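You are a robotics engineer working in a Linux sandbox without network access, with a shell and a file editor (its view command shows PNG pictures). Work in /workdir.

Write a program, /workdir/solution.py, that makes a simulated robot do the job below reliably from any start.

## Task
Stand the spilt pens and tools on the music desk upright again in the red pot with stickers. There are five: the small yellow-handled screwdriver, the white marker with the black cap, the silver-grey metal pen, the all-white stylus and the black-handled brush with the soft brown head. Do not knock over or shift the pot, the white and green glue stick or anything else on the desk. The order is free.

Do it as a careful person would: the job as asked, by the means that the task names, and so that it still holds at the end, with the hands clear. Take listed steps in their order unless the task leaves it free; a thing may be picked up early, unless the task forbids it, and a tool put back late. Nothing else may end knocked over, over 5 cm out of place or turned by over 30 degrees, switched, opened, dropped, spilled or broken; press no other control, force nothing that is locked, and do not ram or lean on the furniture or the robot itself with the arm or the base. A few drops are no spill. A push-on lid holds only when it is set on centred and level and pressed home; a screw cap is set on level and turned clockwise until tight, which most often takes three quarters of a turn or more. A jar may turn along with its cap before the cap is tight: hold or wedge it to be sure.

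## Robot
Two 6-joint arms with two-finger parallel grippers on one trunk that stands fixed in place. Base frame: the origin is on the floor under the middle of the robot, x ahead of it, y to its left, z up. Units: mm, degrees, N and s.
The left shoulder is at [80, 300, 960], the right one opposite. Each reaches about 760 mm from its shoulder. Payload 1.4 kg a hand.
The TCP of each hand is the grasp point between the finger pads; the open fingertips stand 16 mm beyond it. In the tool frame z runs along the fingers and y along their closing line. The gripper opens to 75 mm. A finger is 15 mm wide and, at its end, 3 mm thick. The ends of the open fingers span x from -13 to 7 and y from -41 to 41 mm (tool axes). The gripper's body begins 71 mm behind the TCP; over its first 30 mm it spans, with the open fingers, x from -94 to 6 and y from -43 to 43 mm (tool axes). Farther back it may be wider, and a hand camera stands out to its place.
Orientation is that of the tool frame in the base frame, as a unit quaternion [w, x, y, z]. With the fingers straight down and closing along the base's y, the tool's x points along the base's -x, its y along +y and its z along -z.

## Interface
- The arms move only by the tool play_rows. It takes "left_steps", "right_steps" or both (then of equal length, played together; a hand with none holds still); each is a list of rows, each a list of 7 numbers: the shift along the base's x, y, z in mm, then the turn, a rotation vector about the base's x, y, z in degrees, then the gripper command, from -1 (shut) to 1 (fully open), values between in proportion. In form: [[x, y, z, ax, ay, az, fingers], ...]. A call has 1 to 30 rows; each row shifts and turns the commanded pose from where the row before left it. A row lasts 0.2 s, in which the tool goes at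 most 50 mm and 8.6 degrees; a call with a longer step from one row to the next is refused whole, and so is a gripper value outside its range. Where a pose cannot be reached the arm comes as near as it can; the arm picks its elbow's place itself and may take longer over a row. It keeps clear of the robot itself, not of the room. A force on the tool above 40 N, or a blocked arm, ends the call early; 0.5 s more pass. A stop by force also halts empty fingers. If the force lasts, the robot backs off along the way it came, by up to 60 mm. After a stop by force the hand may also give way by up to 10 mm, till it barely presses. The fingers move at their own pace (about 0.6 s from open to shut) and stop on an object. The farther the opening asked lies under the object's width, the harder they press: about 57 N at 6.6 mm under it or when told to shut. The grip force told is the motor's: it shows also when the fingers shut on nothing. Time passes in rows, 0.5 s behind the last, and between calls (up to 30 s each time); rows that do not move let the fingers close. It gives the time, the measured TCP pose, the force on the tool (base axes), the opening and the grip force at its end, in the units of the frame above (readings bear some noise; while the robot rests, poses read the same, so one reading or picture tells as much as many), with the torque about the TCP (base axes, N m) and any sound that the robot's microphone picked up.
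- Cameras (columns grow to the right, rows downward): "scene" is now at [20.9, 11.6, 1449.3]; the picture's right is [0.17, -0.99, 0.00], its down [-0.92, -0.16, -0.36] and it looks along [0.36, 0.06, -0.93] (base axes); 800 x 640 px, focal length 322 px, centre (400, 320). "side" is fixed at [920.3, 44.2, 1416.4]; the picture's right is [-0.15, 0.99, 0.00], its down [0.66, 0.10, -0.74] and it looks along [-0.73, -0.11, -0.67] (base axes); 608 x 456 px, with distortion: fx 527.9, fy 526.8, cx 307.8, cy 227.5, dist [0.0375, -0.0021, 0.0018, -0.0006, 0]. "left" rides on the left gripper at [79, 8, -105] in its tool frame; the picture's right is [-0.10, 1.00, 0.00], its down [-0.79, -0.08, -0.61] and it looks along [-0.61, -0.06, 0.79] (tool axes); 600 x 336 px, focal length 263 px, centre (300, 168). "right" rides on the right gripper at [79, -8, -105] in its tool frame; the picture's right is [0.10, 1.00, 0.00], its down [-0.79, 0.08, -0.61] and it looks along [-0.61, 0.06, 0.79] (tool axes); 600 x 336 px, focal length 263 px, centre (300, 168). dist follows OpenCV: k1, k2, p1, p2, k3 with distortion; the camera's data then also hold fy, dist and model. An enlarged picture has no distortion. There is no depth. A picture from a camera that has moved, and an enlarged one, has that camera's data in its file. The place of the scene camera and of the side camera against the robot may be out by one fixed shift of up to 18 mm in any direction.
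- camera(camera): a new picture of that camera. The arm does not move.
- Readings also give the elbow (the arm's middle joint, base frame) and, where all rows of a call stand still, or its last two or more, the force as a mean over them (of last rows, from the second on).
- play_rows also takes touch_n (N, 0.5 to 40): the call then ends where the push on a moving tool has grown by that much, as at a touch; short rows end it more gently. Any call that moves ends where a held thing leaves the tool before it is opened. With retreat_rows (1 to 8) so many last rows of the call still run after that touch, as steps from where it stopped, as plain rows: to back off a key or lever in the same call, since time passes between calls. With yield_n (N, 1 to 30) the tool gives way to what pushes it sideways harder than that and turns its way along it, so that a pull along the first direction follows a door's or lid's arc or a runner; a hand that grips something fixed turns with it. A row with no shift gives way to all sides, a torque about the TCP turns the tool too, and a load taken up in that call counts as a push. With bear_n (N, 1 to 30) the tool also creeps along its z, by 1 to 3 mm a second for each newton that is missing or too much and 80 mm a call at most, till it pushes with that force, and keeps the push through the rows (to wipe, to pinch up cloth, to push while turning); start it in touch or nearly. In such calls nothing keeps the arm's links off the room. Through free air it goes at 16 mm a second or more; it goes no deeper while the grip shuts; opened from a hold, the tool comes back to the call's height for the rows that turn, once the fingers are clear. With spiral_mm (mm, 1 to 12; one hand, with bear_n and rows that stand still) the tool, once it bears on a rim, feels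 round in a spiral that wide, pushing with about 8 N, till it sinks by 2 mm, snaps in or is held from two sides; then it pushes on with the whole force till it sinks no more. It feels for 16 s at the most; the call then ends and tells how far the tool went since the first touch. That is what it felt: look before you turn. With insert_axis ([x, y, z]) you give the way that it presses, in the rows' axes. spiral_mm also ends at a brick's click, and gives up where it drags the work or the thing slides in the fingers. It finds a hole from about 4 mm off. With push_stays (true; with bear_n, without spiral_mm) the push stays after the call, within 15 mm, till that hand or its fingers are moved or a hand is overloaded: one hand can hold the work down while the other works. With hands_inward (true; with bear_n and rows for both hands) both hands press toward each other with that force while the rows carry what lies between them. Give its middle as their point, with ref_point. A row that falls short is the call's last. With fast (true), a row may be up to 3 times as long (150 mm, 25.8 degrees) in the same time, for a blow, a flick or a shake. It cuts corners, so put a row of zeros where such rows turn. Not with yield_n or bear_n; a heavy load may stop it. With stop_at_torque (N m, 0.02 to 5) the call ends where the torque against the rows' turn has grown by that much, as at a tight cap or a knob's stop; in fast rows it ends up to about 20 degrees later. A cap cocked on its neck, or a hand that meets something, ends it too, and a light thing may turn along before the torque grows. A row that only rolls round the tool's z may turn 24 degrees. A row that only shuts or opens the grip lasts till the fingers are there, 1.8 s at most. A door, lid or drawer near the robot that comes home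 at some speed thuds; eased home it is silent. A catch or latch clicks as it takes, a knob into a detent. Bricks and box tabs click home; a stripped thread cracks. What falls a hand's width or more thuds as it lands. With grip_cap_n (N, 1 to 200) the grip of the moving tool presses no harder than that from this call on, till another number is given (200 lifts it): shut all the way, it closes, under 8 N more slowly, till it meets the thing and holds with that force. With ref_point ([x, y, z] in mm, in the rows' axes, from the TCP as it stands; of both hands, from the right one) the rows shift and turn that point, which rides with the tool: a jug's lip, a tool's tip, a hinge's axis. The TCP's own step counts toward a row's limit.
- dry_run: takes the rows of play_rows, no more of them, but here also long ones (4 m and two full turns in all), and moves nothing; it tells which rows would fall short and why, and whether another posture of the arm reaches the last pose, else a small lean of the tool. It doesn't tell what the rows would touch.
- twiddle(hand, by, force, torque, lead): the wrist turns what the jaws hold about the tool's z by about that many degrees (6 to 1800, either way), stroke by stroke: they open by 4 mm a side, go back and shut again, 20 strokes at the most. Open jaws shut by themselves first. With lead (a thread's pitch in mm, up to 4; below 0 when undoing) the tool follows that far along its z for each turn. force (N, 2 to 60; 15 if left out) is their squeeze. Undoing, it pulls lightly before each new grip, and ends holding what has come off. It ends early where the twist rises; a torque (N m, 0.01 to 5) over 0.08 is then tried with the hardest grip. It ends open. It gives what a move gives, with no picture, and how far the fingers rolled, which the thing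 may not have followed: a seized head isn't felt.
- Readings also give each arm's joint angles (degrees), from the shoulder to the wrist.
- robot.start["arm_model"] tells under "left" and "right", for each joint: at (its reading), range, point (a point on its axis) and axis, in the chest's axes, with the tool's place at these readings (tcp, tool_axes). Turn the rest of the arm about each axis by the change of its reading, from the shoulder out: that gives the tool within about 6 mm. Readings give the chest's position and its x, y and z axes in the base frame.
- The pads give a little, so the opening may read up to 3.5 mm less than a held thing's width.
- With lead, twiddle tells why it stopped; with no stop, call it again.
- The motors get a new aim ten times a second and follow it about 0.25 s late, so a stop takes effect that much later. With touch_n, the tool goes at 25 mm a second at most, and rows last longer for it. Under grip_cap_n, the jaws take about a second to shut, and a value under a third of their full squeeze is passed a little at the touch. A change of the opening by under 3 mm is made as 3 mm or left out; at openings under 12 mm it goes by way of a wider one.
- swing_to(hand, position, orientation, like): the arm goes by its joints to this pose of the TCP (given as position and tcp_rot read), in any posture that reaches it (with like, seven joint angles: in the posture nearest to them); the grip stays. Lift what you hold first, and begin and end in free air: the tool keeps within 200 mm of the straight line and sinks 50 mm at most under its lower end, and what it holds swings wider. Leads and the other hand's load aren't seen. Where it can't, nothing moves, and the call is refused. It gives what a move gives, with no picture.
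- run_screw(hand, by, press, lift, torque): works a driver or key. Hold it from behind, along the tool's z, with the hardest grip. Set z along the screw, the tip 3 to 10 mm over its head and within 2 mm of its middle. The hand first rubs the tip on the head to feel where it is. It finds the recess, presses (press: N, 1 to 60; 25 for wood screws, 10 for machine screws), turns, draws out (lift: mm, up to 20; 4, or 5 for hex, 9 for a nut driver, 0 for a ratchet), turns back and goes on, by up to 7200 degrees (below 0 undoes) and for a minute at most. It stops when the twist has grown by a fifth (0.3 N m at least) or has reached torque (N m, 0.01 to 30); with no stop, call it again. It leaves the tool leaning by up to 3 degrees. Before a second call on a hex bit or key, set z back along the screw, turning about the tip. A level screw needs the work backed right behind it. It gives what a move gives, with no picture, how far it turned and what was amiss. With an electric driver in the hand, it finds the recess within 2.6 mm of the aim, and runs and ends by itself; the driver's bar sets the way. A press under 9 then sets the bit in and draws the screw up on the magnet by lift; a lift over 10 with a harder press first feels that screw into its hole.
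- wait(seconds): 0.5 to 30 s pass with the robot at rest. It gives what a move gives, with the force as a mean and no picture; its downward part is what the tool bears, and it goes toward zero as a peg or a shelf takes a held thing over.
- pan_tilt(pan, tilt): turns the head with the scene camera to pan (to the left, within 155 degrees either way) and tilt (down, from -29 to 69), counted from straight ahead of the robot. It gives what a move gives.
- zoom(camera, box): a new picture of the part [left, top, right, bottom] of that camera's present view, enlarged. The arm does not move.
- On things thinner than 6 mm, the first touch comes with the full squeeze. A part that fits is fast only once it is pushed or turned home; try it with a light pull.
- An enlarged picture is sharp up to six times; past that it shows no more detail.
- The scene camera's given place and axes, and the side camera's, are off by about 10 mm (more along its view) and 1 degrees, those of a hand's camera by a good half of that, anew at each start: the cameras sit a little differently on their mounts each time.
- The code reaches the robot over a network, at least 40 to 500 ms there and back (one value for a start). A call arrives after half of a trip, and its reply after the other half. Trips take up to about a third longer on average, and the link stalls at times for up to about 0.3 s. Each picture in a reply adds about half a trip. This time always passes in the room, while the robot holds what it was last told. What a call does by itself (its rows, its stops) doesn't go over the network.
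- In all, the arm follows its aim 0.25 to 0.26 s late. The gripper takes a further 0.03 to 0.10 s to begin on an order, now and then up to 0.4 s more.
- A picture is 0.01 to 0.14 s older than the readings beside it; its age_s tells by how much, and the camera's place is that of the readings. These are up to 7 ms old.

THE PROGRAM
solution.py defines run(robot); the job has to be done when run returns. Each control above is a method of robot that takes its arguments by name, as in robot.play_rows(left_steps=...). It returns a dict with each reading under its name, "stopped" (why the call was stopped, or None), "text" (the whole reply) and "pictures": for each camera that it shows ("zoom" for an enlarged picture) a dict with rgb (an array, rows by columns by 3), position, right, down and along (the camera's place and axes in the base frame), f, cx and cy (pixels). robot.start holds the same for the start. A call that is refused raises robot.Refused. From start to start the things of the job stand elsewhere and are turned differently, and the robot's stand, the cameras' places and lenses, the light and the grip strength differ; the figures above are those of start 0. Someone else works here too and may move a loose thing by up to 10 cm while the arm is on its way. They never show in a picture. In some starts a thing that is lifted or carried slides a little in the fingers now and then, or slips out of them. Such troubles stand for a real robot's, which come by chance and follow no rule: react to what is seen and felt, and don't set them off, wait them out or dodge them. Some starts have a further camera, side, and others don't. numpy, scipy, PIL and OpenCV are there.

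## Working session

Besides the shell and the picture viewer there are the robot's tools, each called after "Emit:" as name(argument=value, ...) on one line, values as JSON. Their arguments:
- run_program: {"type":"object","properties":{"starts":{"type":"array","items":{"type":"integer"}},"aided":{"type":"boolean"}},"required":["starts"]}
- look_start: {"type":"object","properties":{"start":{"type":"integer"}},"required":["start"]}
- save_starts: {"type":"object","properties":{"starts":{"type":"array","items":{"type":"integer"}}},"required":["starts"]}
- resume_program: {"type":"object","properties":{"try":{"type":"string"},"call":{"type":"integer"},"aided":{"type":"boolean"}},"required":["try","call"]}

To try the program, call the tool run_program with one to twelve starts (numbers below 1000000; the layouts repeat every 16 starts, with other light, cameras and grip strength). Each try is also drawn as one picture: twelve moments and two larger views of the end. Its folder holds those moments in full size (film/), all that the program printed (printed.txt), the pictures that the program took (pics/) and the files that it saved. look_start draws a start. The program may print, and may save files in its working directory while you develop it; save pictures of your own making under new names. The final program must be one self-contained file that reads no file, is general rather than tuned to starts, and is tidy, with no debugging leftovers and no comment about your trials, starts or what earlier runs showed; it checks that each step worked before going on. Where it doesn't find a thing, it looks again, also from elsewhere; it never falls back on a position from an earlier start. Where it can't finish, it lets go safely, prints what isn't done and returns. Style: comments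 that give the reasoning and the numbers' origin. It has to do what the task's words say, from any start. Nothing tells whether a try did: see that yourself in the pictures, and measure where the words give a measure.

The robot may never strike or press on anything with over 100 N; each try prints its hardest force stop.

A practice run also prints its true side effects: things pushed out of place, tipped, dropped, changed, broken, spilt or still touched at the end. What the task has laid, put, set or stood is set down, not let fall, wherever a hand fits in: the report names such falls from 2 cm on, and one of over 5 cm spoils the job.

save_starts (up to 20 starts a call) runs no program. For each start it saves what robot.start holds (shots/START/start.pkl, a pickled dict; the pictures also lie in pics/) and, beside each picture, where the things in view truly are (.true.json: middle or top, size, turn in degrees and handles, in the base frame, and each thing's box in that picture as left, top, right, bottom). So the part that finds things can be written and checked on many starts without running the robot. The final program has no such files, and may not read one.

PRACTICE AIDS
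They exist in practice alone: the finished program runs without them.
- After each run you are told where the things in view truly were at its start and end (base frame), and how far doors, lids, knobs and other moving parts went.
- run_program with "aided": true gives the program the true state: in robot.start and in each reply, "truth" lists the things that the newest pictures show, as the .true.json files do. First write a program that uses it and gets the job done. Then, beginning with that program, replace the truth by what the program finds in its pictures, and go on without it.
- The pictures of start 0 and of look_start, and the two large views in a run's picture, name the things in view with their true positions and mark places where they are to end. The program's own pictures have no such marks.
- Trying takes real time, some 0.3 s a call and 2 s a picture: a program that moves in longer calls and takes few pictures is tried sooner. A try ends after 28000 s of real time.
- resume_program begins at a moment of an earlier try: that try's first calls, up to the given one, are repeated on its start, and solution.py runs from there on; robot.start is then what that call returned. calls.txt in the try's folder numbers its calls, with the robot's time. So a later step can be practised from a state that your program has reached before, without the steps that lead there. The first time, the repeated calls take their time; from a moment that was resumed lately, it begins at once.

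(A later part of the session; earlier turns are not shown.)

```bash
cd /workdir && cat parts/b_vision.py
```

```text
# --------------------------------------------------------------------------
# Seeing
# --------------------------------------------------------------------------

# The part of the desk's plane that the arms can work in, as a top view.
CELL = 2.0
MAP_X = np.arange(130.0, 800.0, CELL)
MAP_Y = np.arange(-300.0, 330.0, CELL)
MAP_POINTS = grid(MAP_X, MAP_Y, [DESK_Z]).reshape(len(MAP_X), len(MAP_Y), 3)


class View:
    """A picture, its pinhole camera, and for each colour a map of how well each pixel fits it."""

    def __init__(self, picture, wood=None):
        self.rgb = cv2.GaussianBlur(picture["rgb"].astype(np.float32), (0, 0), 0.8)
        self.origin = np.array(picture["position"], float)
        self.axes = np.array([picture["right"], picture["down"], picture["along"]], float)
        self.focal = float(picture["f"])
        self.centre = np.array([picture["cx"], picture["cy"]]) - 0.5    # of pixel indices
        self.seen = np.ones(self.rgb.shape[:2], np.float32)             # 0 where the hand is in the way
        self.wood = self._wood_colour() if wood is None else wood
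        self.maps = self._colour_maps()

    def _wood_colour(self):
        """The desk is by far the largest dull yellow area in the work space."""
        colours = self.sample(self.rgb, MAP_POINTS[::2, ::2]).reshape(-1, 3) + 1.0
        green, blue = colours[:, 1] / colours[:, 0], colours[:, 2] / colours[:, 1]
        like = (green > 0.72) & (green < 1.12) & (blue > 0.33) & (blue < 0.78) & (colours[:, 1] > 50)
        if like.sum() < 30:
            raise Setback("the desk is not in view")
        return np.median(colours[like], axis=0)

    def _colour_maps(self):
        """Colours as ratios to the desk's, which cancels the light's strength and cast.

        On this scale colourless things have 0.4 to 0.5 more (log) blue than
        wood, the yellow handle 0.6 or more less, and the pot over 0.8 more red.
        """
        ratio = (self.rgb + 6.0) / (self.wood + 6.0).astype(np.float32)
        blue, red = np.log(ratio[..., 2] / ratio[..., 1]), np.log(ratio[..., 0] / ratio[..., 1])
        light = ratio[..., 1]
        wood = (ramp(blue, 0.33, 0.20) * ramp(blue, -0.42, -0.25) * ramp(abs(red), 0.32, 0.20)
                * ramp(light, 0.30, 0.42))
        # Brightness counts against the wood close by, so that shadows matter little.
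        light = light * (cv2.blur(wood, (45, 45)) + 0.02) / (cv2.blur(wood * light, (45, 45)) + 0.02)
        colourless = ramp(blue, 0.16, 0.30) * ramp(red, 0.45, 0.25)
        tone = cv2.blur(colourless * light, (21, 21)) / (cv2.blur(colourless, (21, 21)) + 0.001)   # without highlights
        maps = {
            "wood": wood,
            "other": 1.0 - wood,
            "plain": colourless,
            "white": colourless * ramp(light, 0.72, 0.95),
            "grey": colourless * (1.0 - 0.7 * ramp(light, 0.85, 1.10)),
            "steel": colourless * (1.0 - 0.7 * ramp(tone, 0.90, 1.20)),
            "dark": ramp(light, 0.80, 0.60) * ramp(blue, 0.05, 0.20) * ramp(red, 0.55, 0.40),
            "yellow": ramp(blue, -0.22, -0.45) * ramp(light, 0.2, 0.35),
            "gold": 1.0 - colourless,
            "red": ramp(red, 0.45, 0.70) * ramp(red + blue, 0.40, 0.65) * ramp(ratio[..., 0], 0.12, 0.2),
            "green": ramp(red, -0.35, -0.50) * ramp(blue, 0.7, 0.5) * ramp(light, 0.3, 0.45),
        }
        return {name: image.astype(np.float32) for name, image in maps.items()}

    def pixels(self, points):
        local = (np.asarray(points) - self.origin) @ self.axes.T
        return self.centre + self.focal * local[..., :2] / np.maximum(local[..., 2:], 1.0)

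    def ray(self, pixel):
        return unit(np.append((np.asarray(pixel) - self.centre) / self.focal, 1.0) @ self.axes)

    def sample(self, image, points):
        """The image's values where points (rows, columns, 3) show; 0 outside of it."""
        where = self.pixels(points).astype(np.float32)
        return np.concatenate([cv2.remap(image, where[i:i + 30000], None, cv2.INTER_LINEAR)
                               for i in range(0, len(where), 30000)])

    def outline(self, points, margin):
        """The mask of what a convex body with these corners covers, widened by some pixels."""
        mask = np.zeros(self.seen.shape, np.uint8)
        hull = cv2.convexHull(np.clip(self.pixels(points), -3000, 3000).round().astype(np.int32))
        cv2.fillConvexPoly(mask, hull, 1)
        cv2.polylines(mask, [hull], True, 1, 2 * max(1, round(margin)))
        return mask > 0

    def agreement(self, inner, outers, colours, against, weights, least_seen=0.5):
        """How well the picture bears out each of many guessed outlines, from 0 to 1.

        An outline is a row of probes.  A probe's inner point should show its
        colour, and none of its outer points the colour that it is set against.
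        Hidden probes are left out, but a guess loses in proportion where less
        than the share least_seen of it shows.
        """
        fits = np.prod([self.sample(self.seen, points) for points in (inner, *outers)], axis=0)
        seen = fits @ weights
        for colour in set(colours):
            fits[:, colours == colour] *= self.sample(self.maps[colour], inner[:, colours == colour])
        for colour, outer in product(set(against), outers):
            fits[:, against == colour] *= 1.0 - self.sample(self.maps[colour], outer[:, against == colour])
        return fits @ weights / np.maximum(seen, least_seen * weights.sum())


def best_fit(score, guess, spans, steps):
    """Search a grid round the guess for the highest score, then two finer ones round the best.

    Where the score has a flat top, its middle is taken; so what cannot be seen stays as it was guessed.
    """
    guess, spans, steps = (np.array(v, float) for v in (guess, spans, steps))
    for _ in range(3):
        offsets = grid(*(step * np.arange(-round(span / step), round(span / step) + 1) for span, step in zip(spans, steps)))
        scores = np.concatenate([score(guess + offsets[i:i + 4000]) for i in range(0, len(offsets), 4000)])
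        best = np.argmax(scores - 1e-4 * np.linalg.norm(offsets / steps, axis=1))
        weights = np.exp((scores - scores[best]) / 0.008) * (abs(offsets - offsets[best]) <= 4.5 * steps).all(axis=1)
        guess, spans, steps = guess + weights @ offsets / weights.sum(), np.minimum(spans, steps), steps / 3
    return guess, scores[best]


def bar_pattern(kind, start=-np.inf, stop=np.inf, pitch=5.0, paint=None, end_weight=7.0):
    """The outline of a thing, or of its stretch from start to stop, as probes.

    Gives each probe's inner point and two outer points (along and across the
    axis), its colour, the colour it is set against and its weight.  With
    paint, all parts count as that colour.
    """
    probes = []
    for a, b, diameter, colour in kind.parts:
        count, colour = max(1, round((b - a) / pitch)), paint or colour
        # The flanks of steel mirror the wood, so it is probed near its axis.
        inner, outer = (0.12 if colour == "steel" or diameter < 5 else 0.27) * diameter, 0.62 * diameter + 2.0
        for n, side in product(range(count), (-1, 1)):
            s = a + (n + 0.5) * (b - a) / count
            # Half of the probes ask for bare wood beside it; the others ask only for
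            # another colour, so that a thing which lies against another still counts.
            # Polished brass mirrors the wood, and is told only from the colourless parts next to it.
            against = paint or ("plain" if colour == "gold" else "other" if (n % 2) * 2 - 1 == side else colour)
            probes.append(((s, side * inner), (s, -outer), (s, outer), colour, against, (b - a) / count))
    # The ends and the borders between colours fix where it lies along its axis.
    borders = [(0.0, -1, kind.parts[0][3]), (kind.length, 1, kind.parts[-1][3])]
    borders += [(lower[1], out, part[3]) for lower, upper in zip(kind.parts, kind.parts[1:])
                for out, part in ((1, lower), (-1, upper)) if lower[3] != upper[3] and part[2] > 5 and not paint]
    for (s, out, colour), step in product(borders, (2.5, 6.0)):
        probes.append(((s - out * step, 0), (s + out * step, 0), (s + out * step, 0), paint or colour,
                       paint or colour, end_weight))
    return tuple(np.array(column) for column in zip(*(p for p in probes if start <= p[0][0] <= stop)))


def bar_agreement(view, pattern, feet, axes, least_seen=0.5):
    """Scores for a round bar at each of the given places.  Its outline lies square to the sight line."""
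    sideways = unit(np.cross(axes, feet - view.origin))
    inner, *outers = (feet[:, None] + spots[:, :1] * axes[:, None] + spots[:, 1:] * sideways[:, None]
                      for spots in pattern[:3])
    return view.agreement(inner, outers, *pattern[3:], least_seen)


def fit_lying(view, guess, pattern, pivot, spans, steps):
    """Move a lying thing along and across its axis, and turn it about pivot, until it fits best."""
    def placed(trials):
        axes = level(guess.bearing + trials[:, 2])
        centres = guess.at(pivot + trials[:, 0]) + trials[:, 1:2] * np.cross(UP, guess.axis)
        return centres - pivot * axes, axes

    best, score = best_fit(lambda t: bar_agreement(view, pattern, *placed(t)), (0, 0, 0), spans, steps)
    feet, axes = placed(best[None])
    return Thing(guess.kind, feet[0], axes[0]), score


def credit(view, thing, pattern):
    """A match's score, less the share of its axis that shows bare wood; that tells a long pen from a short handle."""
    kind = thing.kind
    along = [s for a, b, d, colour in kind.parts if d > 5 and colour != "gold" for s in np.arange(a + 4.0, b - 3.0, 3.0)]
    bare = view.sample(view.maps["wood"] * view.seen, thing.at(np.array([along]))).mean()
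    return bar_agreement(view, pattern, thing.foot[None], thing.axis[None], 0.8)[0] - bare


def find_lying(view, kinds, enough=0.5, unlikely=()):
    """The things that lie on the desk.  The best match goes first and claims its pixels.

    It takes better evidence to believe in those whose names are given as unlikely.
    """
    # Each thing has a part about 10 mm thick at two thirds or at a third of its length, so
    # only narrow spots amid the wood need be tried for that point.
    other = view.sample(view.maps["other"] * view.seen, MAP_POINTS + 6.0 * UP)
    wood = view.sample(view.maps["wood"], MAP_POINTS + 6.0 * UP)
    spots = MAP_POINTS[(cv2.blur(other, (3, 3)) > 0.6) & (cv2.blur(wood, (13, 13)) > 0.25)][::2]
    if len(spots) == 0:
        return []
    candidates = []
    for kind in kinds:
        pivot = kind.length * (1 / 3 if kind.name == "brush" else 2 / 3)
        coarse, fine = bar_pattern(kind, pitch=16.0), bar_pattern(kind)
        centres = spots + kind.axis_z * UP
        bearings = np.arange(0.0, 360.0, 5.0)
        scores = np.array([bar_agreement(view, coarse, centres - pivot * axis, np.tile(axis, (len(spots), 1)), 0.8)
                           for axis in level(bearings)])
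        for _ in range(4):
            turn, spot = np.unravel_index(np.argmax(scores), scores.shape)
            if scores[turn, spot] < 0.6 * enough:
                break
            axis = level(bearings[turn])
            guess = Thing(kind, centres[spot] - pivot * axis, axis)
            thing = fit_lying(view, guess, fine, pivot, (21, 3, 4), (3, 1, 1))[0]
            candidates.append((thing, credit(view, thing, fine) - 0.2 * (kind.name in unlikely)))
            offset = centres - centres[spot]
            same_line = (abs(offset @ np.cross(UP, axis)) < 9) & (abs(offset @ axis) < 110)
            scores[np.ix_(abs(wrapped(bearings - bearings[turn])) < 90, same_line)] = -1.0
    found = []
    for thing, score in sorted(candidates, key=lambda pair: -pair[1]):
        if score > enough and not any(o.kind.name == thing.kind.name or coincide(o, thing) for o in found):
            found.append(thing)
    note("lying", candidates=candidates)
    return found


def find_shift(view, things, likely):
    """The shift that brings the most of some mapped things onto their pictures, or None.

    A camera that is turned a little sets each thing up to 12 mm off the common
    shift.  Pens look much alike, so the search also leans to a likely shift.
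    """
    steps = np.arange(-66.0, 67.0, 3.0)
    shifts = grid(steps, steps, [0.0])
    leeway = cv2.getStructuringElement(cv2.MORPH_ELLIPSE, (9, 9))
    support = -(np.linalg.norm(shifts - likely, axis=1) / 150.0) ** 2
    for thing in things:
        pattern = bar_pattern(thing.kind, pitch=8.0)
        fits = np.max([bar_agreement(view, pattern, thing.middle + shifts - axis * thing.kind.length / 2,
                                     np.tile(axis, (len(shifts), 1)), 0.9)
                       for axis in level(thing.bearing + np.arange(-6.0, 7.0, 3.0))], axis=0)
        fits = cv2.dilate(fits.reshape(len(steps), -1) ** 2, leeway)
        support += cv2.GaussianBlur(fits, (0, 0), 2.0).ravel()
    note("shifts", shift=shifts[np.argmax(support)], support=support.max())
    return shifts[np.argmax(support)] if support.max() > 0.25 else None


def coincide(one, other):
    """Whether two matches run along the same pixels for a good part of their length."""
    gaps = np.linalg.norm(one.balls()[0][:, None, :2] - other.balls()[0][None, :, :2], axis=-1)
    return np.mean(gaps.min(axis=1) < 7.0) > 0.3


def ring(radius, z, bearings):
    return radius * level(np.asarray(bearings, float)) + z * UP


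def pot_corners(centre, filled):
    """Corners of a body round the pot and its stickers, and round the things that lean in it."""
    rings = [(POT_FOOT_RADIUS + 6, DESK_Z), (POT_RADIUS + 3, POT_RIM_Z)] + [(POT_RADIUS + 20, POT_RIM_Z + 55)] * filled
    return centre + np.concatenate([ring(radius, z, np.arange(0, 360, 15)) for radius, z in rings])


def glue_corners(centre):
    around = np.arange(0, 360, 45)
    return centre + np.concatenate([ring(GLUE_RADIUS, z, around) for z in (DESK_Z, DESK_Z + GLUE_HEIGHT)])


def find_pot(view, near=None):
    """The pot's axis as (x, y, 0), from its red outline, or None.

    The outline is the far half of the rim, the two sides and the near half of
    the foot.  The rim counts double, since that is where things go in.
    """
    def score(trials):
        centres = np.pad(trials, ((0, 0), (0, 1)))
        away = bearing_of(centres.mean(axis=0) - view.origin)

        def outline(margin):
            return np.concatenate(
                [ring(POT_RADIUS + margin, POT_RIM_Z, away + np.linspace(-90, 90, 36)),
                 ring(POT_FOOT_RADIUS + margin, DESK_Z + 2, away + np.linspace(110, 250, 8))]
                + [ring(POT_RADIUS - 1 + margin, z, [away - 90, away + 90]) for z in np.arange(775, 850, 15)])

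        inner, outer = (np.concatenate([outline(2.0 * sign), outline(6.0 * sign)]) for sign in (-1, 1))
        red = np.array(["red"] * len(inner))
        return view.agreement(centres[:, None] + inner, [centres[:, None] + outer], red, red, np.ones(len(red)))

    if near is None:
        red = view.sample(view.maps["red"], MAP_POINTS + (POT_RIM_Z - DESK_Z) * UP)
        filled = cv2.blur(red, (35, 35))
        near = MAP_POINTS[np.unravel_index(np.argmax(filled), filled.shape)]
        spans = (84, 40)    # the pot's near wall fills the top view as well as its mouth does
    else:
        spans = (16, 16)
    best, fit = best_fit(score, near[:2], spans, (4, 4))
    best, fit = best_fit(score, best, (3, 3), (1, 1))
    return np.append(best, 0.0) if fit > 0.4 else None


def find_rim(view, guess, tip, sight):
    """The middle of the pot's rim and the pot's axes, seen by a hand's camera from close beside it; or None.

    The outline is the two sides, and the rim's near arc from below or its far
    arc from above.  Its width gives the distance and its bend the height.  The
    guess comes from the head, which has placed the held thing's tip in the pot
    to some 7 mm across its line of sight, but only to 25 mm along it.
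    """
    away = unit((guess - view.origin) * (1, 1, 0))
    frame = np.array([away, np.cross(UP, away), UP])
    tangent = np.degrees(np.arccos(min(POT_RADIUS / np.linalg.norm((guess - view.origin)[:2]), 0.7)))
    across = np.linspace(-1, 1, 30)
    beside = unit(np.cross(UP, sight))
    doubts = np.array([25.0 * sight, 7.0 * beside, 7.0 * np.cross(sight, beside)])

    def outline(margin, above):
        arc = across * (180.0 - tangent) if above else 180.0 + across * tangent
        sides = [ring(POT_RADIUS - depth / 28 + margin, -depth, [180.0 - tangent, 180.0 + tangent])
                 for depth in np.arange(3.0, 30.0, 4.0)]
        return np.concatenate([ring(POT_RADIUS - 1.0 + margin, margin, arc)] + sides) @ frame

    def score(centres, leans, margins):
        turns = Rotation.from_rotvec(np.radians(leans) @ frame[:2]).as_matrix()
        above = (((view.origin - centres) * turns[..., 2]).sum(axis=1) > 0).astype(int)
        inner, outer = (centres[:, None] + np.array([np.concatenate([outline(sign * m, up) for m in margins])
                                                     for up in (False, True)])[above] @ np.swapaxes(turns, 1, 2)
                        for sign in (-1, 1))
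        red = np.array(["red"] * inner.shape[1])
        off = (np.einsum("ni,nij->nj", tip - centres, turns) - (tip - guess)) @ np.linalg.inv(doubts)
        return (view.agreement(inner, [outer], red, red, np.ones(len(red)), 0.6)
                - 0.02 * (off ** 2).sum(axis=1) - 0.01 * ((leans / 6.0) ** 2).sum(axis=1))

    coarse = best_fit(lambda t: score(guess + t @ doubts, 0.0 * t[:, :2], (2.5, 6.0)), (0, 0, 0), (2, 3, 3), (0.2, 0.5, 0.5))[0]
    near = guess + coarse @ doubts
    best, fit = best_fit(lambda t: score(near + t[:, :3] @ frame, t[:, 3:], (0.7, 2.0)),
                         np.zeros(5), (6, 2, 4, 6, 9), (3, 2, 2, 3, 3))
    centre, turn = near + best[:3] @ frame, Rotation.from_rotvec(np.radians(best[3:]) @ frame[:2]).as_matrix()
    note("rim", coarse=coarse, best=best, fit=fit, view=view, rim=(centre, turn), case=(guess, tip, sight))
    return (centre, turn) if fit > 0.4 else None


def find_glue(view):
    """The glue stick's axis as (x, y, 0), or None: white, with a green band 13 to 28 mm up."""
    heights = np.tile(np.arange(16.0, GLUE_HEIGHT, 6.0), 2)
    sides = np.repeat([-1.0, 1.0], len(heights) // 2)
    colours = np.append(np.where(heights < 30, "green", "white"), "white")
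    weights = np.append(np.where(heights < 30, 3.0, 1.0), 5.0)

    def score(trials):
        centres = np.pad(trials, ((0, 0), (0, 1)))[:, None] + DESK_Z * UP
        sideways = unit(np.cross(UP, centres - view.origin))
        away = np.cross(sideways, UP)
        inner, outer = (np.concatenate([centres + heights[:, None] * UP + radius * sides[:, None] * sideways - 5 * away,
                                        centres + GLUE_HEIGHT * UP + radius * away], axis=1)
                        for radius in (GLUE_RADIUS - 3.5, GLUE_RADIUS + 4.0))
        return view.agreement(inner, [outer], colours, colours, weights)

    white = view.sample(view.maps["white"], MAP_POINTS + 70.0 * UP)
    wood = view.sample(view.maps["wood"], MAP_POINTS + 70.0 * UP)
    spots = MAP_POINTS[(cv2.blur(white, (5, 5)) > 0.7) & (cv2.blur(wood, (21, 21)) > 0.15)][:, :2]
    if len(spots) == 0:
        return None
    best, fit = best_fit(score, spots[np.argmax(score(spots))], (10, 4), (2, 2))
    note("glue", best=best, fit=fit)
    return np.append(best, 0.0) if fit > 0.6 else None


def find_camera_shift(view, position, rotation):
    """Where a hand's camera truly sits, less its given place (tool frame), from the shut fingers' point; or None."""
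    sight = unit(TIP_CORNER - (view.origin - position) @ rotation)
    sideways = np.array([0.0, 1.0, 0.0])
    upward = unit(np.cross(sideways, sight))
    # Seen from the camera the two fingers make one wedge, which widens by 0.165 mm a side for each mm back.
    back = np.tile([3.0, 6.0, 10.0, 14.0, 18.0, 22.0], 2)[:, None]
    sides = np.repeat([-1.0, 1.0], 6)[:, None] * sideways
    edges = TIP_CORNER - back * (0, 0, 1) + sides * (1.3 + 0.165 * back)
    inner, outer = (np.concatenate([edges + way * sides, [TIP_CORNER + way * upward]]) for way in (-0.7, 0.7))
    dark, weights = np.array(["dark"] * len(inner)), np.append(np.ones(len(edges)), 6.0)
    seen, view.seen = view.seen, np.ones_like(view.seen)

    def score(trials):
        moves = (trials @ [sideways, upward])[:, None]
        return view.agreement(position + (inner + moves) @ rotation.T, [position + (outer + moves) @ rotation.T],
                              dark, dark, weights)

    best, fit = best_fit(score, (0, 0), (12, 12), (0.75, 0.75))
    view.seen = seen
    note("camera", best=best, fit=fit)
    return -best @ [sideways, upward] if fit > 0.6 else None


def mark_changes(view, before):
    """Add a map "new" of what differs from an earlier view.  A shadow keeps the hue, and takes under half the light."""
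    change = np.log((view.rgb + 12.0) / (before.rgb + 12.0))
    still = (view.maps["wood"] > 0.5) & (before.maps["wood"] > 0.5) | (view.maps["red"] > 0.5) & (before.maps["red"] > 0.5)
    if still.any():
        change -= np.median(change[still], axis=0)
    light = change.mean(axis=-1)
    hue = abs(change - light[..., None]).max(axis=-1)
    view.maps["new"] = np.max([ramp(hue, 0.09, 0.20), ramp(light, 0.15, 0.35), ramp(light, -0.6, -0.9)], axis=0)


def find_held(sightings, at):
    """Where a held thing is in the last of some head views, how far it has turned in the fingers, and the score.

    Each sighting is a view with its changes marked, the thing as the arm's
    readings have it, and the fingers' closing line.  One horizontal offset and
    one turn in the fingers, which hold it at "at", must fit all of them.  Only
    the lower part is used, since the fingers hide the rest.
    """
    pattern = bar_pattern(sightings[0][1].kind, stop=at - 40.0, pitch=4.0, paint="new", end_weight=22.0)

    def placed(thing, closing, trials):
        angles = np.radians(trials[:, 2:])
        axes = np.cos(angles) * thing.axis + np.sin(angles) * np.cross(closing, thing.axis)
        return thing.at(at) + np.pad(trials[:, :2], ((0, 0), (0, 1))) - at * axes, axes

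    def score(trials):
        fits = [bar_agreement(view, pattern, *placed(thing, closing, trials)) for view, thing, closing in sightings]
        return np.mean(fits, axis=0) - (np.hypot(trials[:, 0], trials[:, 1]) / 150) ** 2 - (trials[:, 2] / 80) ** 2

    best, fit = best_fit(score, (0, 0, 0), (54, 54, 30), (3, 3, 3))
    feet, axes = placed(*sightings[-1][1:], best[None])
    note("held", best=best, fit=fit)
    # What shows as its lower end from above is that end's near edge.
    kind, away = sightings[0][1].kind, unit((feet[0] - sightings[0][0].origin) * (1, 1, 0))
    return Thing(kind, feet[0] + kind.diameter(0.0) / 2 * away, axes[0]), best[2], fit


def added_to_pot(view, before, pot):
    """The area (mm2) of what is new in and over the pot's mouth, and is not the pot itself."""
    mark_changes(view, before)
    mouth = view.outline(pot + np.concatenate([ring(POT_RADIUS + r, POT_RIM_Z + z, np.arange(0, 360, 15))
                                               for r, z in ((-4, 0), (10, 35))]), 1)
    new = (view.maps["new"] > 0.5) & (view.maps["red"] < 0.5) & mouth
    new = cv2.morphologyEx(new.astype(np.uint8), cv2.MORPH_OPEN, np.ones((5, 5), np.uint8))
    area = new.sum() * (np.linalg.norm(pot + POT_RIM_Z * UP - view.origin) / view.focal) ** 2
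    note("added", added=area, view=view)
    return area
```

```bash
cd /workdir && cat lib.py lg.sh && ls runs | tail -20 && ./lg.sh 020_start51 "survey|choice|hover|setback|TRUE|gripped|!!| in " 230
```

```text
import pickle,json,glob,time,sys,os
exec(''.join(open(f'/workdir/parts/{p}.py').read() for p in ('a_head','b_vision','c_arm','d_plan','e_job')))
np.set_printoptions(precision=1,suppress=True,linewidth=170)
def note(*a,**k): pass
def pics(run):
    d=glob.glob('/workdir/runs/'+run+'*')[0] if not os.path.exists('/workdir/runs/'+run) else '/workdir/runs/'+run
    P=pickle.load(open(d+'/pics.pkl','rb'))
    for p in P: p['pic']['rgb']=cv2.imdecode(p['pic']['rgb'],1)
    return P
class RB: pass
def arm_of(p,side,start=0):
    rb=RB(); rb.start=pickle.load(open(f'/workdir/shots/{start}/start.pkl','rb')); a=Arm(rb,side); a.read(p['read']); return a
#!/bin/bash
# lg.sh run pattern [width]
grep -E "$2" runs/$1/dev.txt | sed -E 's/standing=Standing//; s/ q\[[^]]*\]//; s/ ms\[[^]]*\]//; s/ +/ /g; s/\[ /[/g; s/ \]/]/g; s/azimuth=/az/; s/ read=<[a-z]+ / rd</; s/ guess=<[^>]*>//' | cut -c1-${3:-200}
018_start34
018_start35
018_start36
018_start37
018_start40
018_start97
019_start35
020_start34
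020_start37
020_start41
020_start42
020_start43
020_start44
020_start45
020_start46
020_start47
020_start48
020_start51
020_start54
021_start51
 TRUE POT 381,-112
#3 t2 survey d001 desk=pot[379.2 -95.3] glue[553.5 -10.9 0.] marke[263. 82.]b0(0.97) stylu[239. 3.]b-0(0.94) brush[493. 51.]b-170(0.93) screw[238. -122.]b-0(0.87) metal[243. 58.]b-1(0.83)
#9 t23 survey d003 desk=pot[379.2 -95.4] glue[553.6 -11. 0.] marke[263. 82.]b0(0.97) stylu[239. 3.]b-0(0.94) brush[492. 51.]b-170(0.93) screw[238. -122.]b-0(0.88) metal[243. 58.]b-1(0.83)
#15 t42 survey d005 desk=pot[379.2 -95.3] glue[553.6 -10.8 0.] marke[263. 82.]b0(0.97) stylu[239. 3.]b-0(0.94) brush[492. 51.]b-170(0.92) screw[238. -122.]b-0(0.87) metal[243. 58.]b-1(0.83)
#16 t42 choice thing=<marke foot[193.2 81.7 756.] b0.4 z0.00> grip=<l f0 at123 a10 r0 p6> place=None merit=1.03
#19 t59 hover d006 arm=l p[329.8 76.6 833.9] gap22.9 thing=<marke foot[202.2 70.1 756.] b-0.6 z0.00> score=1.00
#32 t73 gripped arm=l p[325.6 65.1 767.2] gap9.4 desk_z=1.18 aside=2.72
 TRUE marke 0,5 t12 f903
 TRUE marke 12,2 t12 f903
 TRUE marke -1,3 t12 f786
 TRUE marke -7,4 t12 f755
#56 t107 in d014 arm=l p[381. -104.1 880.7] gap9.4 short=6.92 place=0 touched=False
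 TRUE marke 12,-1 t28 f753
#61 t118 survey d015 desk=pot[380.3 -95.8] glue[553.6 -10.9 0.] stylu[239. 3.]b0(0.94) brush[492. 51.]b-170(0.93) screw[238. -122.]b-0(0.87) metal[243. 58.]b-1(0.87)
#62 t118 choice thing=<metal foot[168.1 58.7 755.] b-0.7 z0.00> grip=<r f0 at127 a10 r0 p10> place=None merit=1.33
#65 t133 hover d017 arm=r p[301.7 62.1 839.1] gap29.1 thing=<metal foot[164.7 39.8 755.] b5.3 z0.00> score=0.94
#75 t144 gripped arm=r p[292.5 50.5 773.4] gap8.3 desk_z=6.98 aside=2.37
 TRUE pen -3,12 t19 f896
 TRUE pen 29,-1 t19 f897
 TRUE marke 14,4 t27 f753; pen 18,3 t19 f798
#94 t171 in d023 arm=r p[397.1 -120.2 941.6] gap8.3 short=51.16 place=1 touched=True
 TRUE pen 12,-18 t19 f769
 TRUE POT 380,-114; marke 14,3 t27 f753; pen 8,-19 t19 f765
#112 t195 in d025 arm=r p[386.7 -127.8 909.1] gap8.3 short=5.27 place=4 touched=False
 TRUE marke 7,4 t31 f753; pen 19,-14 t24 f753
#117 t206 survey d026 desk=pot[378.7 -97.8] glue[553.6 -10.9 0.] stylu[239. 3.]b-0(0.94) brush[493. 51.]b-170(0.93) screw[238. -122.]b-0(0.88)
#118 t206 choice thing=<stylu foot[171.5 3.4 754.5] b-0.2 z0.00> grip=<r f0 at119 a10 r8 p10> place=None merit=1.03
#121 t222 hover d028 arm=r p[287.6 -1.2 835.2] gap29.1 thing=<stylu foot[167.6 -11.7 754.5] b4.2 z0.00> score=1.00
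#131 t234 gripped arm=r p[289.2 -3.2 773.] gap6.5 desk_z=6.68 aside=1.26
 TRUE stylu -7,9 t20 f902
 TRUE stylu 20,-1 t20 f902
 TRUE stylu 2,-9 t20 f781
 TRUE stylu 4,-9 t20 f758
#155 t267 in d035 arm=r p[384.9 -127.4 896.2] gap6.2 short=3.80 place=2 touched=False
 TRUE stylu 9,-7 t22 f752
#160 t277 survey d036 desk=pot[379. -98.1] glue[553.5 -10.9 0.] brush[493. 51.]b-170(0.93) screw[238. -122.]b-0(0.88)
#161 t277 choice thing=<brush foot[577.7 66. 762.] b-169.7 z0.00> grip=<r f1 at55 a-25 r0 p10> place=<brush foot[434.9 -23.2 762.] b150.0 z0.00> merit=0.80
#164 t296 hover d038 arm=r p[452.9 39.8 835.4] gap39.3 thing=<brush foot[417.7 27.5 762.] b14.3 z0.00> score=0.68
#174 t307 gripped arm=r p[473.3 37.6 775.4] gap14.0 desk_z=10.96 aside=1.85
 TRUE brush -19,127 t86 f807
#185 t328 survey d042 desk=pot[379. -98.2] glue[553.5 -10.9 0.] brush[357. 33.]b144(0.93) screw[238. -122.]b-0(0.87)
#186 t328 choice thing=<screw foot[172.6 -121.9 756.] b-0.5 z0.00> grip=<r f1 at24 a10 r0 p9> place=<screw foot[276.8 42.8 756.] b-105.0 z0.00> merit=0.63
#189 t345 hover d043 arm=r p[288.9 -126.3 833.] gap67.9 thing=<screw foot[301.7 -117.2 756.] b-175.5 z0.00> score=0.98
#191 t348 setback trouble=the right arm stopped: it fell short arm=r p[278.9 -120.5 821.7] gap67.9
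#196 t358 survey d044 desk=pot[379.2 -98.2] glue[553.6 -10.9 0.] brush[357. 33.]b144(0.92) screw[238. -122.]b-0(0.87)
#197 t358 choice thing=<brush foot[427.4 -17.7 762.] b144.1 z0.00> grip=<r f0 at112 a10 r0 p10> place=None merit=1.06
#200 t376 hover d045 arm=r p[338.4 47.7 836.5] gap52.0 thing=<brush foot[424.4 -5.4 762.] b149.7 z0.00> score=0.83
#215 t392 gripped arm=r p[332.5 53.1 774.6] gap20.5 desk_z=4.38 aside=3.82
 TRUE brush 0,14 t8 f898
 TRUE brush 18,-9 t8 f894
 TRUE brush 5,-6 t8 f789; marke 8,-1 t32 f753; stylu 8,-10 t20 f752
 TRUE brush 2,-5 t8 f752; marke 7,-9 t31 f753; pen 16,-21 t21 f753; stylu 2,-23 t26 f752
#240 t429 in d054 arm=r p[377.5 -117.4 884.2] gap20.5 short=5.39 place=3 touched=False
 TRUE brush 2,2 t20 f749; marke 7,-5 t32 f753; pen 16,-18 t25 f753
#245 t439 survey d055 desk=pot[379.7 -98.4] glue[553.6 -10.9 0.] screw[238. -122.]b-0(0.88)
#246 t439 choice thing=<screw foot[172.7 -122. 756.] b-0.3 z0.00> grip=<r f0 at70 a0 r0 p9> place=<screw foot[214. -86. 756.] b45.0 z0.00> merit=0.48
#249 t454 hover d057 arm=r p[233.5 -118.7 835.6] gap68.4 thing=<screw foot[176. -131.8 756.] b5.4 z0.00> score=0.79
#251 t458 setback trouble=the right arm stopped: it fell short arm=r p[265.2 -110.7 812.5] gap68.1
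 TRUE brush 1,2 t20 f748; POT 396,-107; marke 7,-5 t32 f753; pen 15,-17 t25 f753; stylu 1,-22 t27 f752
#256 t466 survey d058 desk=pot[395.5 -89.7] glue[553.6 -10.9 0.] screw[238. -122.]b-0(0.88)
#257 t466 choice thing=<screw foot[172.7 -121.9 756.] b-0.4 z0.00> grip=<l f1 at12 a10 r8 p10> place=<screw foot[214. -86. 756.] b45.0 z0.00> merit=0.59
#261 t486 hover d059 arm=l p[301.5 -136.3 837.8] gap31.2 thing=<screw foot[319.6 -141.3 756.] b178.9 z0.00> score=0.59
#272 t498 gripped arm=l p[301.4 -144.4 785.6] gap9.9 desk_z=19.48 aside=2.05
 TRUE screw -128,45 t89 f803
#282 t520 survey d064 desk=pot[395.3 -89.7] glue[553.6 -10.9 0.] screw[263. -40.]b44(0.97)
#283 t520 choice thing=<screw foot[216.6 -85.6 756.] b44.3 z0.00> grip=<r f0 at116 a10 r0 p10> place=None merit=1.08
#286 t534 hover d065 arm=r p[297.4 -5. 832.3] gap31.5 thing=<screw foot[222.5 -94.1 756.] b49.1 z0.00> score=1.00
#297 t546 gripped arm=r p[300.9 -8.1 767.6] gap10.7 desk_z=1.98 aside=0.57
 TRUE screw 0,13 t16 f901
 TRUE screw 25,-2 t17 f898
 TRUE brush 1,-1 t20 f748; POT 405,-109; screw 12,-1 t14 f826; marke 8,-7 t31 f753; pen 15,-17 t25 f753; stylu 1,-24 t25 f752
#313 t572 in d071 arm=r p[416.4 -111.2 963.2] gap10.7 short=74.69 place=4 touched=True
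 TRUE screw -8,-7 t18 f787
 TRUE brush 2,-2 t19 f749; POT 407,-111; screw -13,-6 t17 f761; marke 9,-6 t31 f754; pen 16,-17 t26 f754; stylu 2,-24 t27 f753
#332 t595 in d073 arm=r p[397.6 -121.8 895.4] gap10.7 short=5.83 place=2 touched=False
 TRUE brush 1,-1 t18 f748; POT 416,-116; screw -14,0 t18 f752; marke 9,-6 t30 f753; pen 15,-16 t25 f753; stylu 2,-23 t26 f752
#337 t606 survey d074 desk=pot[414.7 -99.1] glue[553.6 -10.9 0.] 
```

```bash
cd /workdir && cat t22.py && grep -E "^#(24[5-9]|25[0-1]) " runs/020_start51/dev.txt | cut -c1-330; sed -n 248,253p runs/020_start51/calls.txt | cut -c1-400; grep -E "shifts|bearings" runs/020_start51/dev.txt | cut -c1-250
```

```text
exec(open('lib.py').read())
np.set_printoptions(precision=0,suppress=True,linewidth=170)
run,n,name=sys.argv[1],int(sys.argv[2]),sys.argv[3]
P=pics(run)
rb=RB(); rb.start=pickle.load(open(f'shots/3/start.pkl','rb'))
arms=[Arm(rb,'right'),Arm(rb,'left')]
p=[q for q in P if q['n']==n][0]
for filled in (False,True):
  desk=Desk(View(p['pic']),set(),filled)
  t=[t for t in desk.lying if t.kind.name.startswith(name)][0]
  for ms in ((-10,20,0),(0,20,0),(10,8,0)):
    for a in arms: a.map_shift=np.array(ms,float)
    t0=time.time(); g,pl,m=plan_move(desk,arms,t,0,[])
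    print(filled,ms,g and (g.arm.side,g.flipped,g.at,g.tilt,g.roll,g.play,g.skew,round(g.gap(t))),pl and (pl.middle,pl.bearing),round(m,2),round(time.time()-t0))
#245 t439 glue  best=[553.6 -10.9] fit=0.91
#245 t439 lying  c=[scr[ 238. -122.]0.88, scr[ 298. -122.]0.70, met[ 154. -122.]0.08, met[ 184. -122.]0.01, bru[196. 136.]-0.06, bru[641. -41.]-0.06, bru[553. 106.]-0.09, bru[ 714. -178.]-0.13]
#245 t439 survey d055 desk=pot[379.7 -98.4] glue[553.6 -10.9   0. ] screw[ 238. -122.]b-0(0.88)
#246 t439 added d056 added=2559.27
#246 t439 plans  plans=[[screwdriver, None, -inf]]
#246 t439 plans  plans=[[screwdriver, None, -inf], [screwdriver, <r f0 at70 a0 r0 p9>, 0.48]]
#246 t439 plans  plans=[[screwdriver, None, -inf], [screwdriver, <r f0 at70 a0 r0 p9>, 0.48]]
#246 t439 plans  plans=[[screwdriver, None, -inf], [screwdriver, <r f0 at70 a0 r0 p9>, 0.48]]
#246 t439 plans  plans=[[screwdriver, None, -inf], [screwdriver, <r f0 at70 a0 r0 p9>, 0.48]]
#246 t439 plans  plans=[[screwdriver, None, -inf], [screwdriver, <r f0 at70 a0 r0 p9>, 0.48]]
#246 t439 choice  thing=<screw foot[ 172.7 -122.   756. ] b-0.3 z0.00> grip=<r f0 at70 a0 r0 p9> place=<screw foot[214. -86. 756.] b45.0 z0.00> merit=0.48
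#249 t454 stray  stray=0.00
#249 t454 hover d057 arm=r p[ 233.5 -118.7  835.6] gap68.4 ms[-9.  3.] q[ 36.   6. 133.  41.  -0.  82.] thing=<screw foot[ 176.  -131.8  756. ] b5.4 z0.00> guess=<screw foot[ 163.8 -119.   756. ] b-0.3 z0.00> score=0.79
#251 t458 setback  trouble=the right arm stopped: it fell short arm=r p[ 265.2 -110.7  812.5] gap68.1 ms[ 3.  -2.9] q[ 34.  11. 133.  29.  -1.  74.]
248 454.5 s play_rows
249 454.9 s camera
250 456.4 s play_rows
251 457.8 s play_rows
252 459.2 s wait
253 460.4 s play_rows
#7 t18 bearings d002 arm=r p[300.5  19.5 910.1] gap0.0 ms[0. 0.] q[47. 33. 78. 69.  0. 67.] shift=[ 2.6 -1.8  1.6]
#7 t18 shifts  shift=[3. 3. 0.] support=1.68
#13 t38 bearings d004 arm=l p[299.1  23.4 908.2] gap0.0 ms[3. 3.] q[-43.  27.  88.  66.   0. -63.] shift=[-2.3 -0.5 -1.4]
#13 t38 shifts  shift=[15. -6.  0.] support=1.51
```

```bash
cd /workdir && python3 mont.py 020_start51 55 57 -w 700 -n 2 && echo ok
```

```text
ok
```

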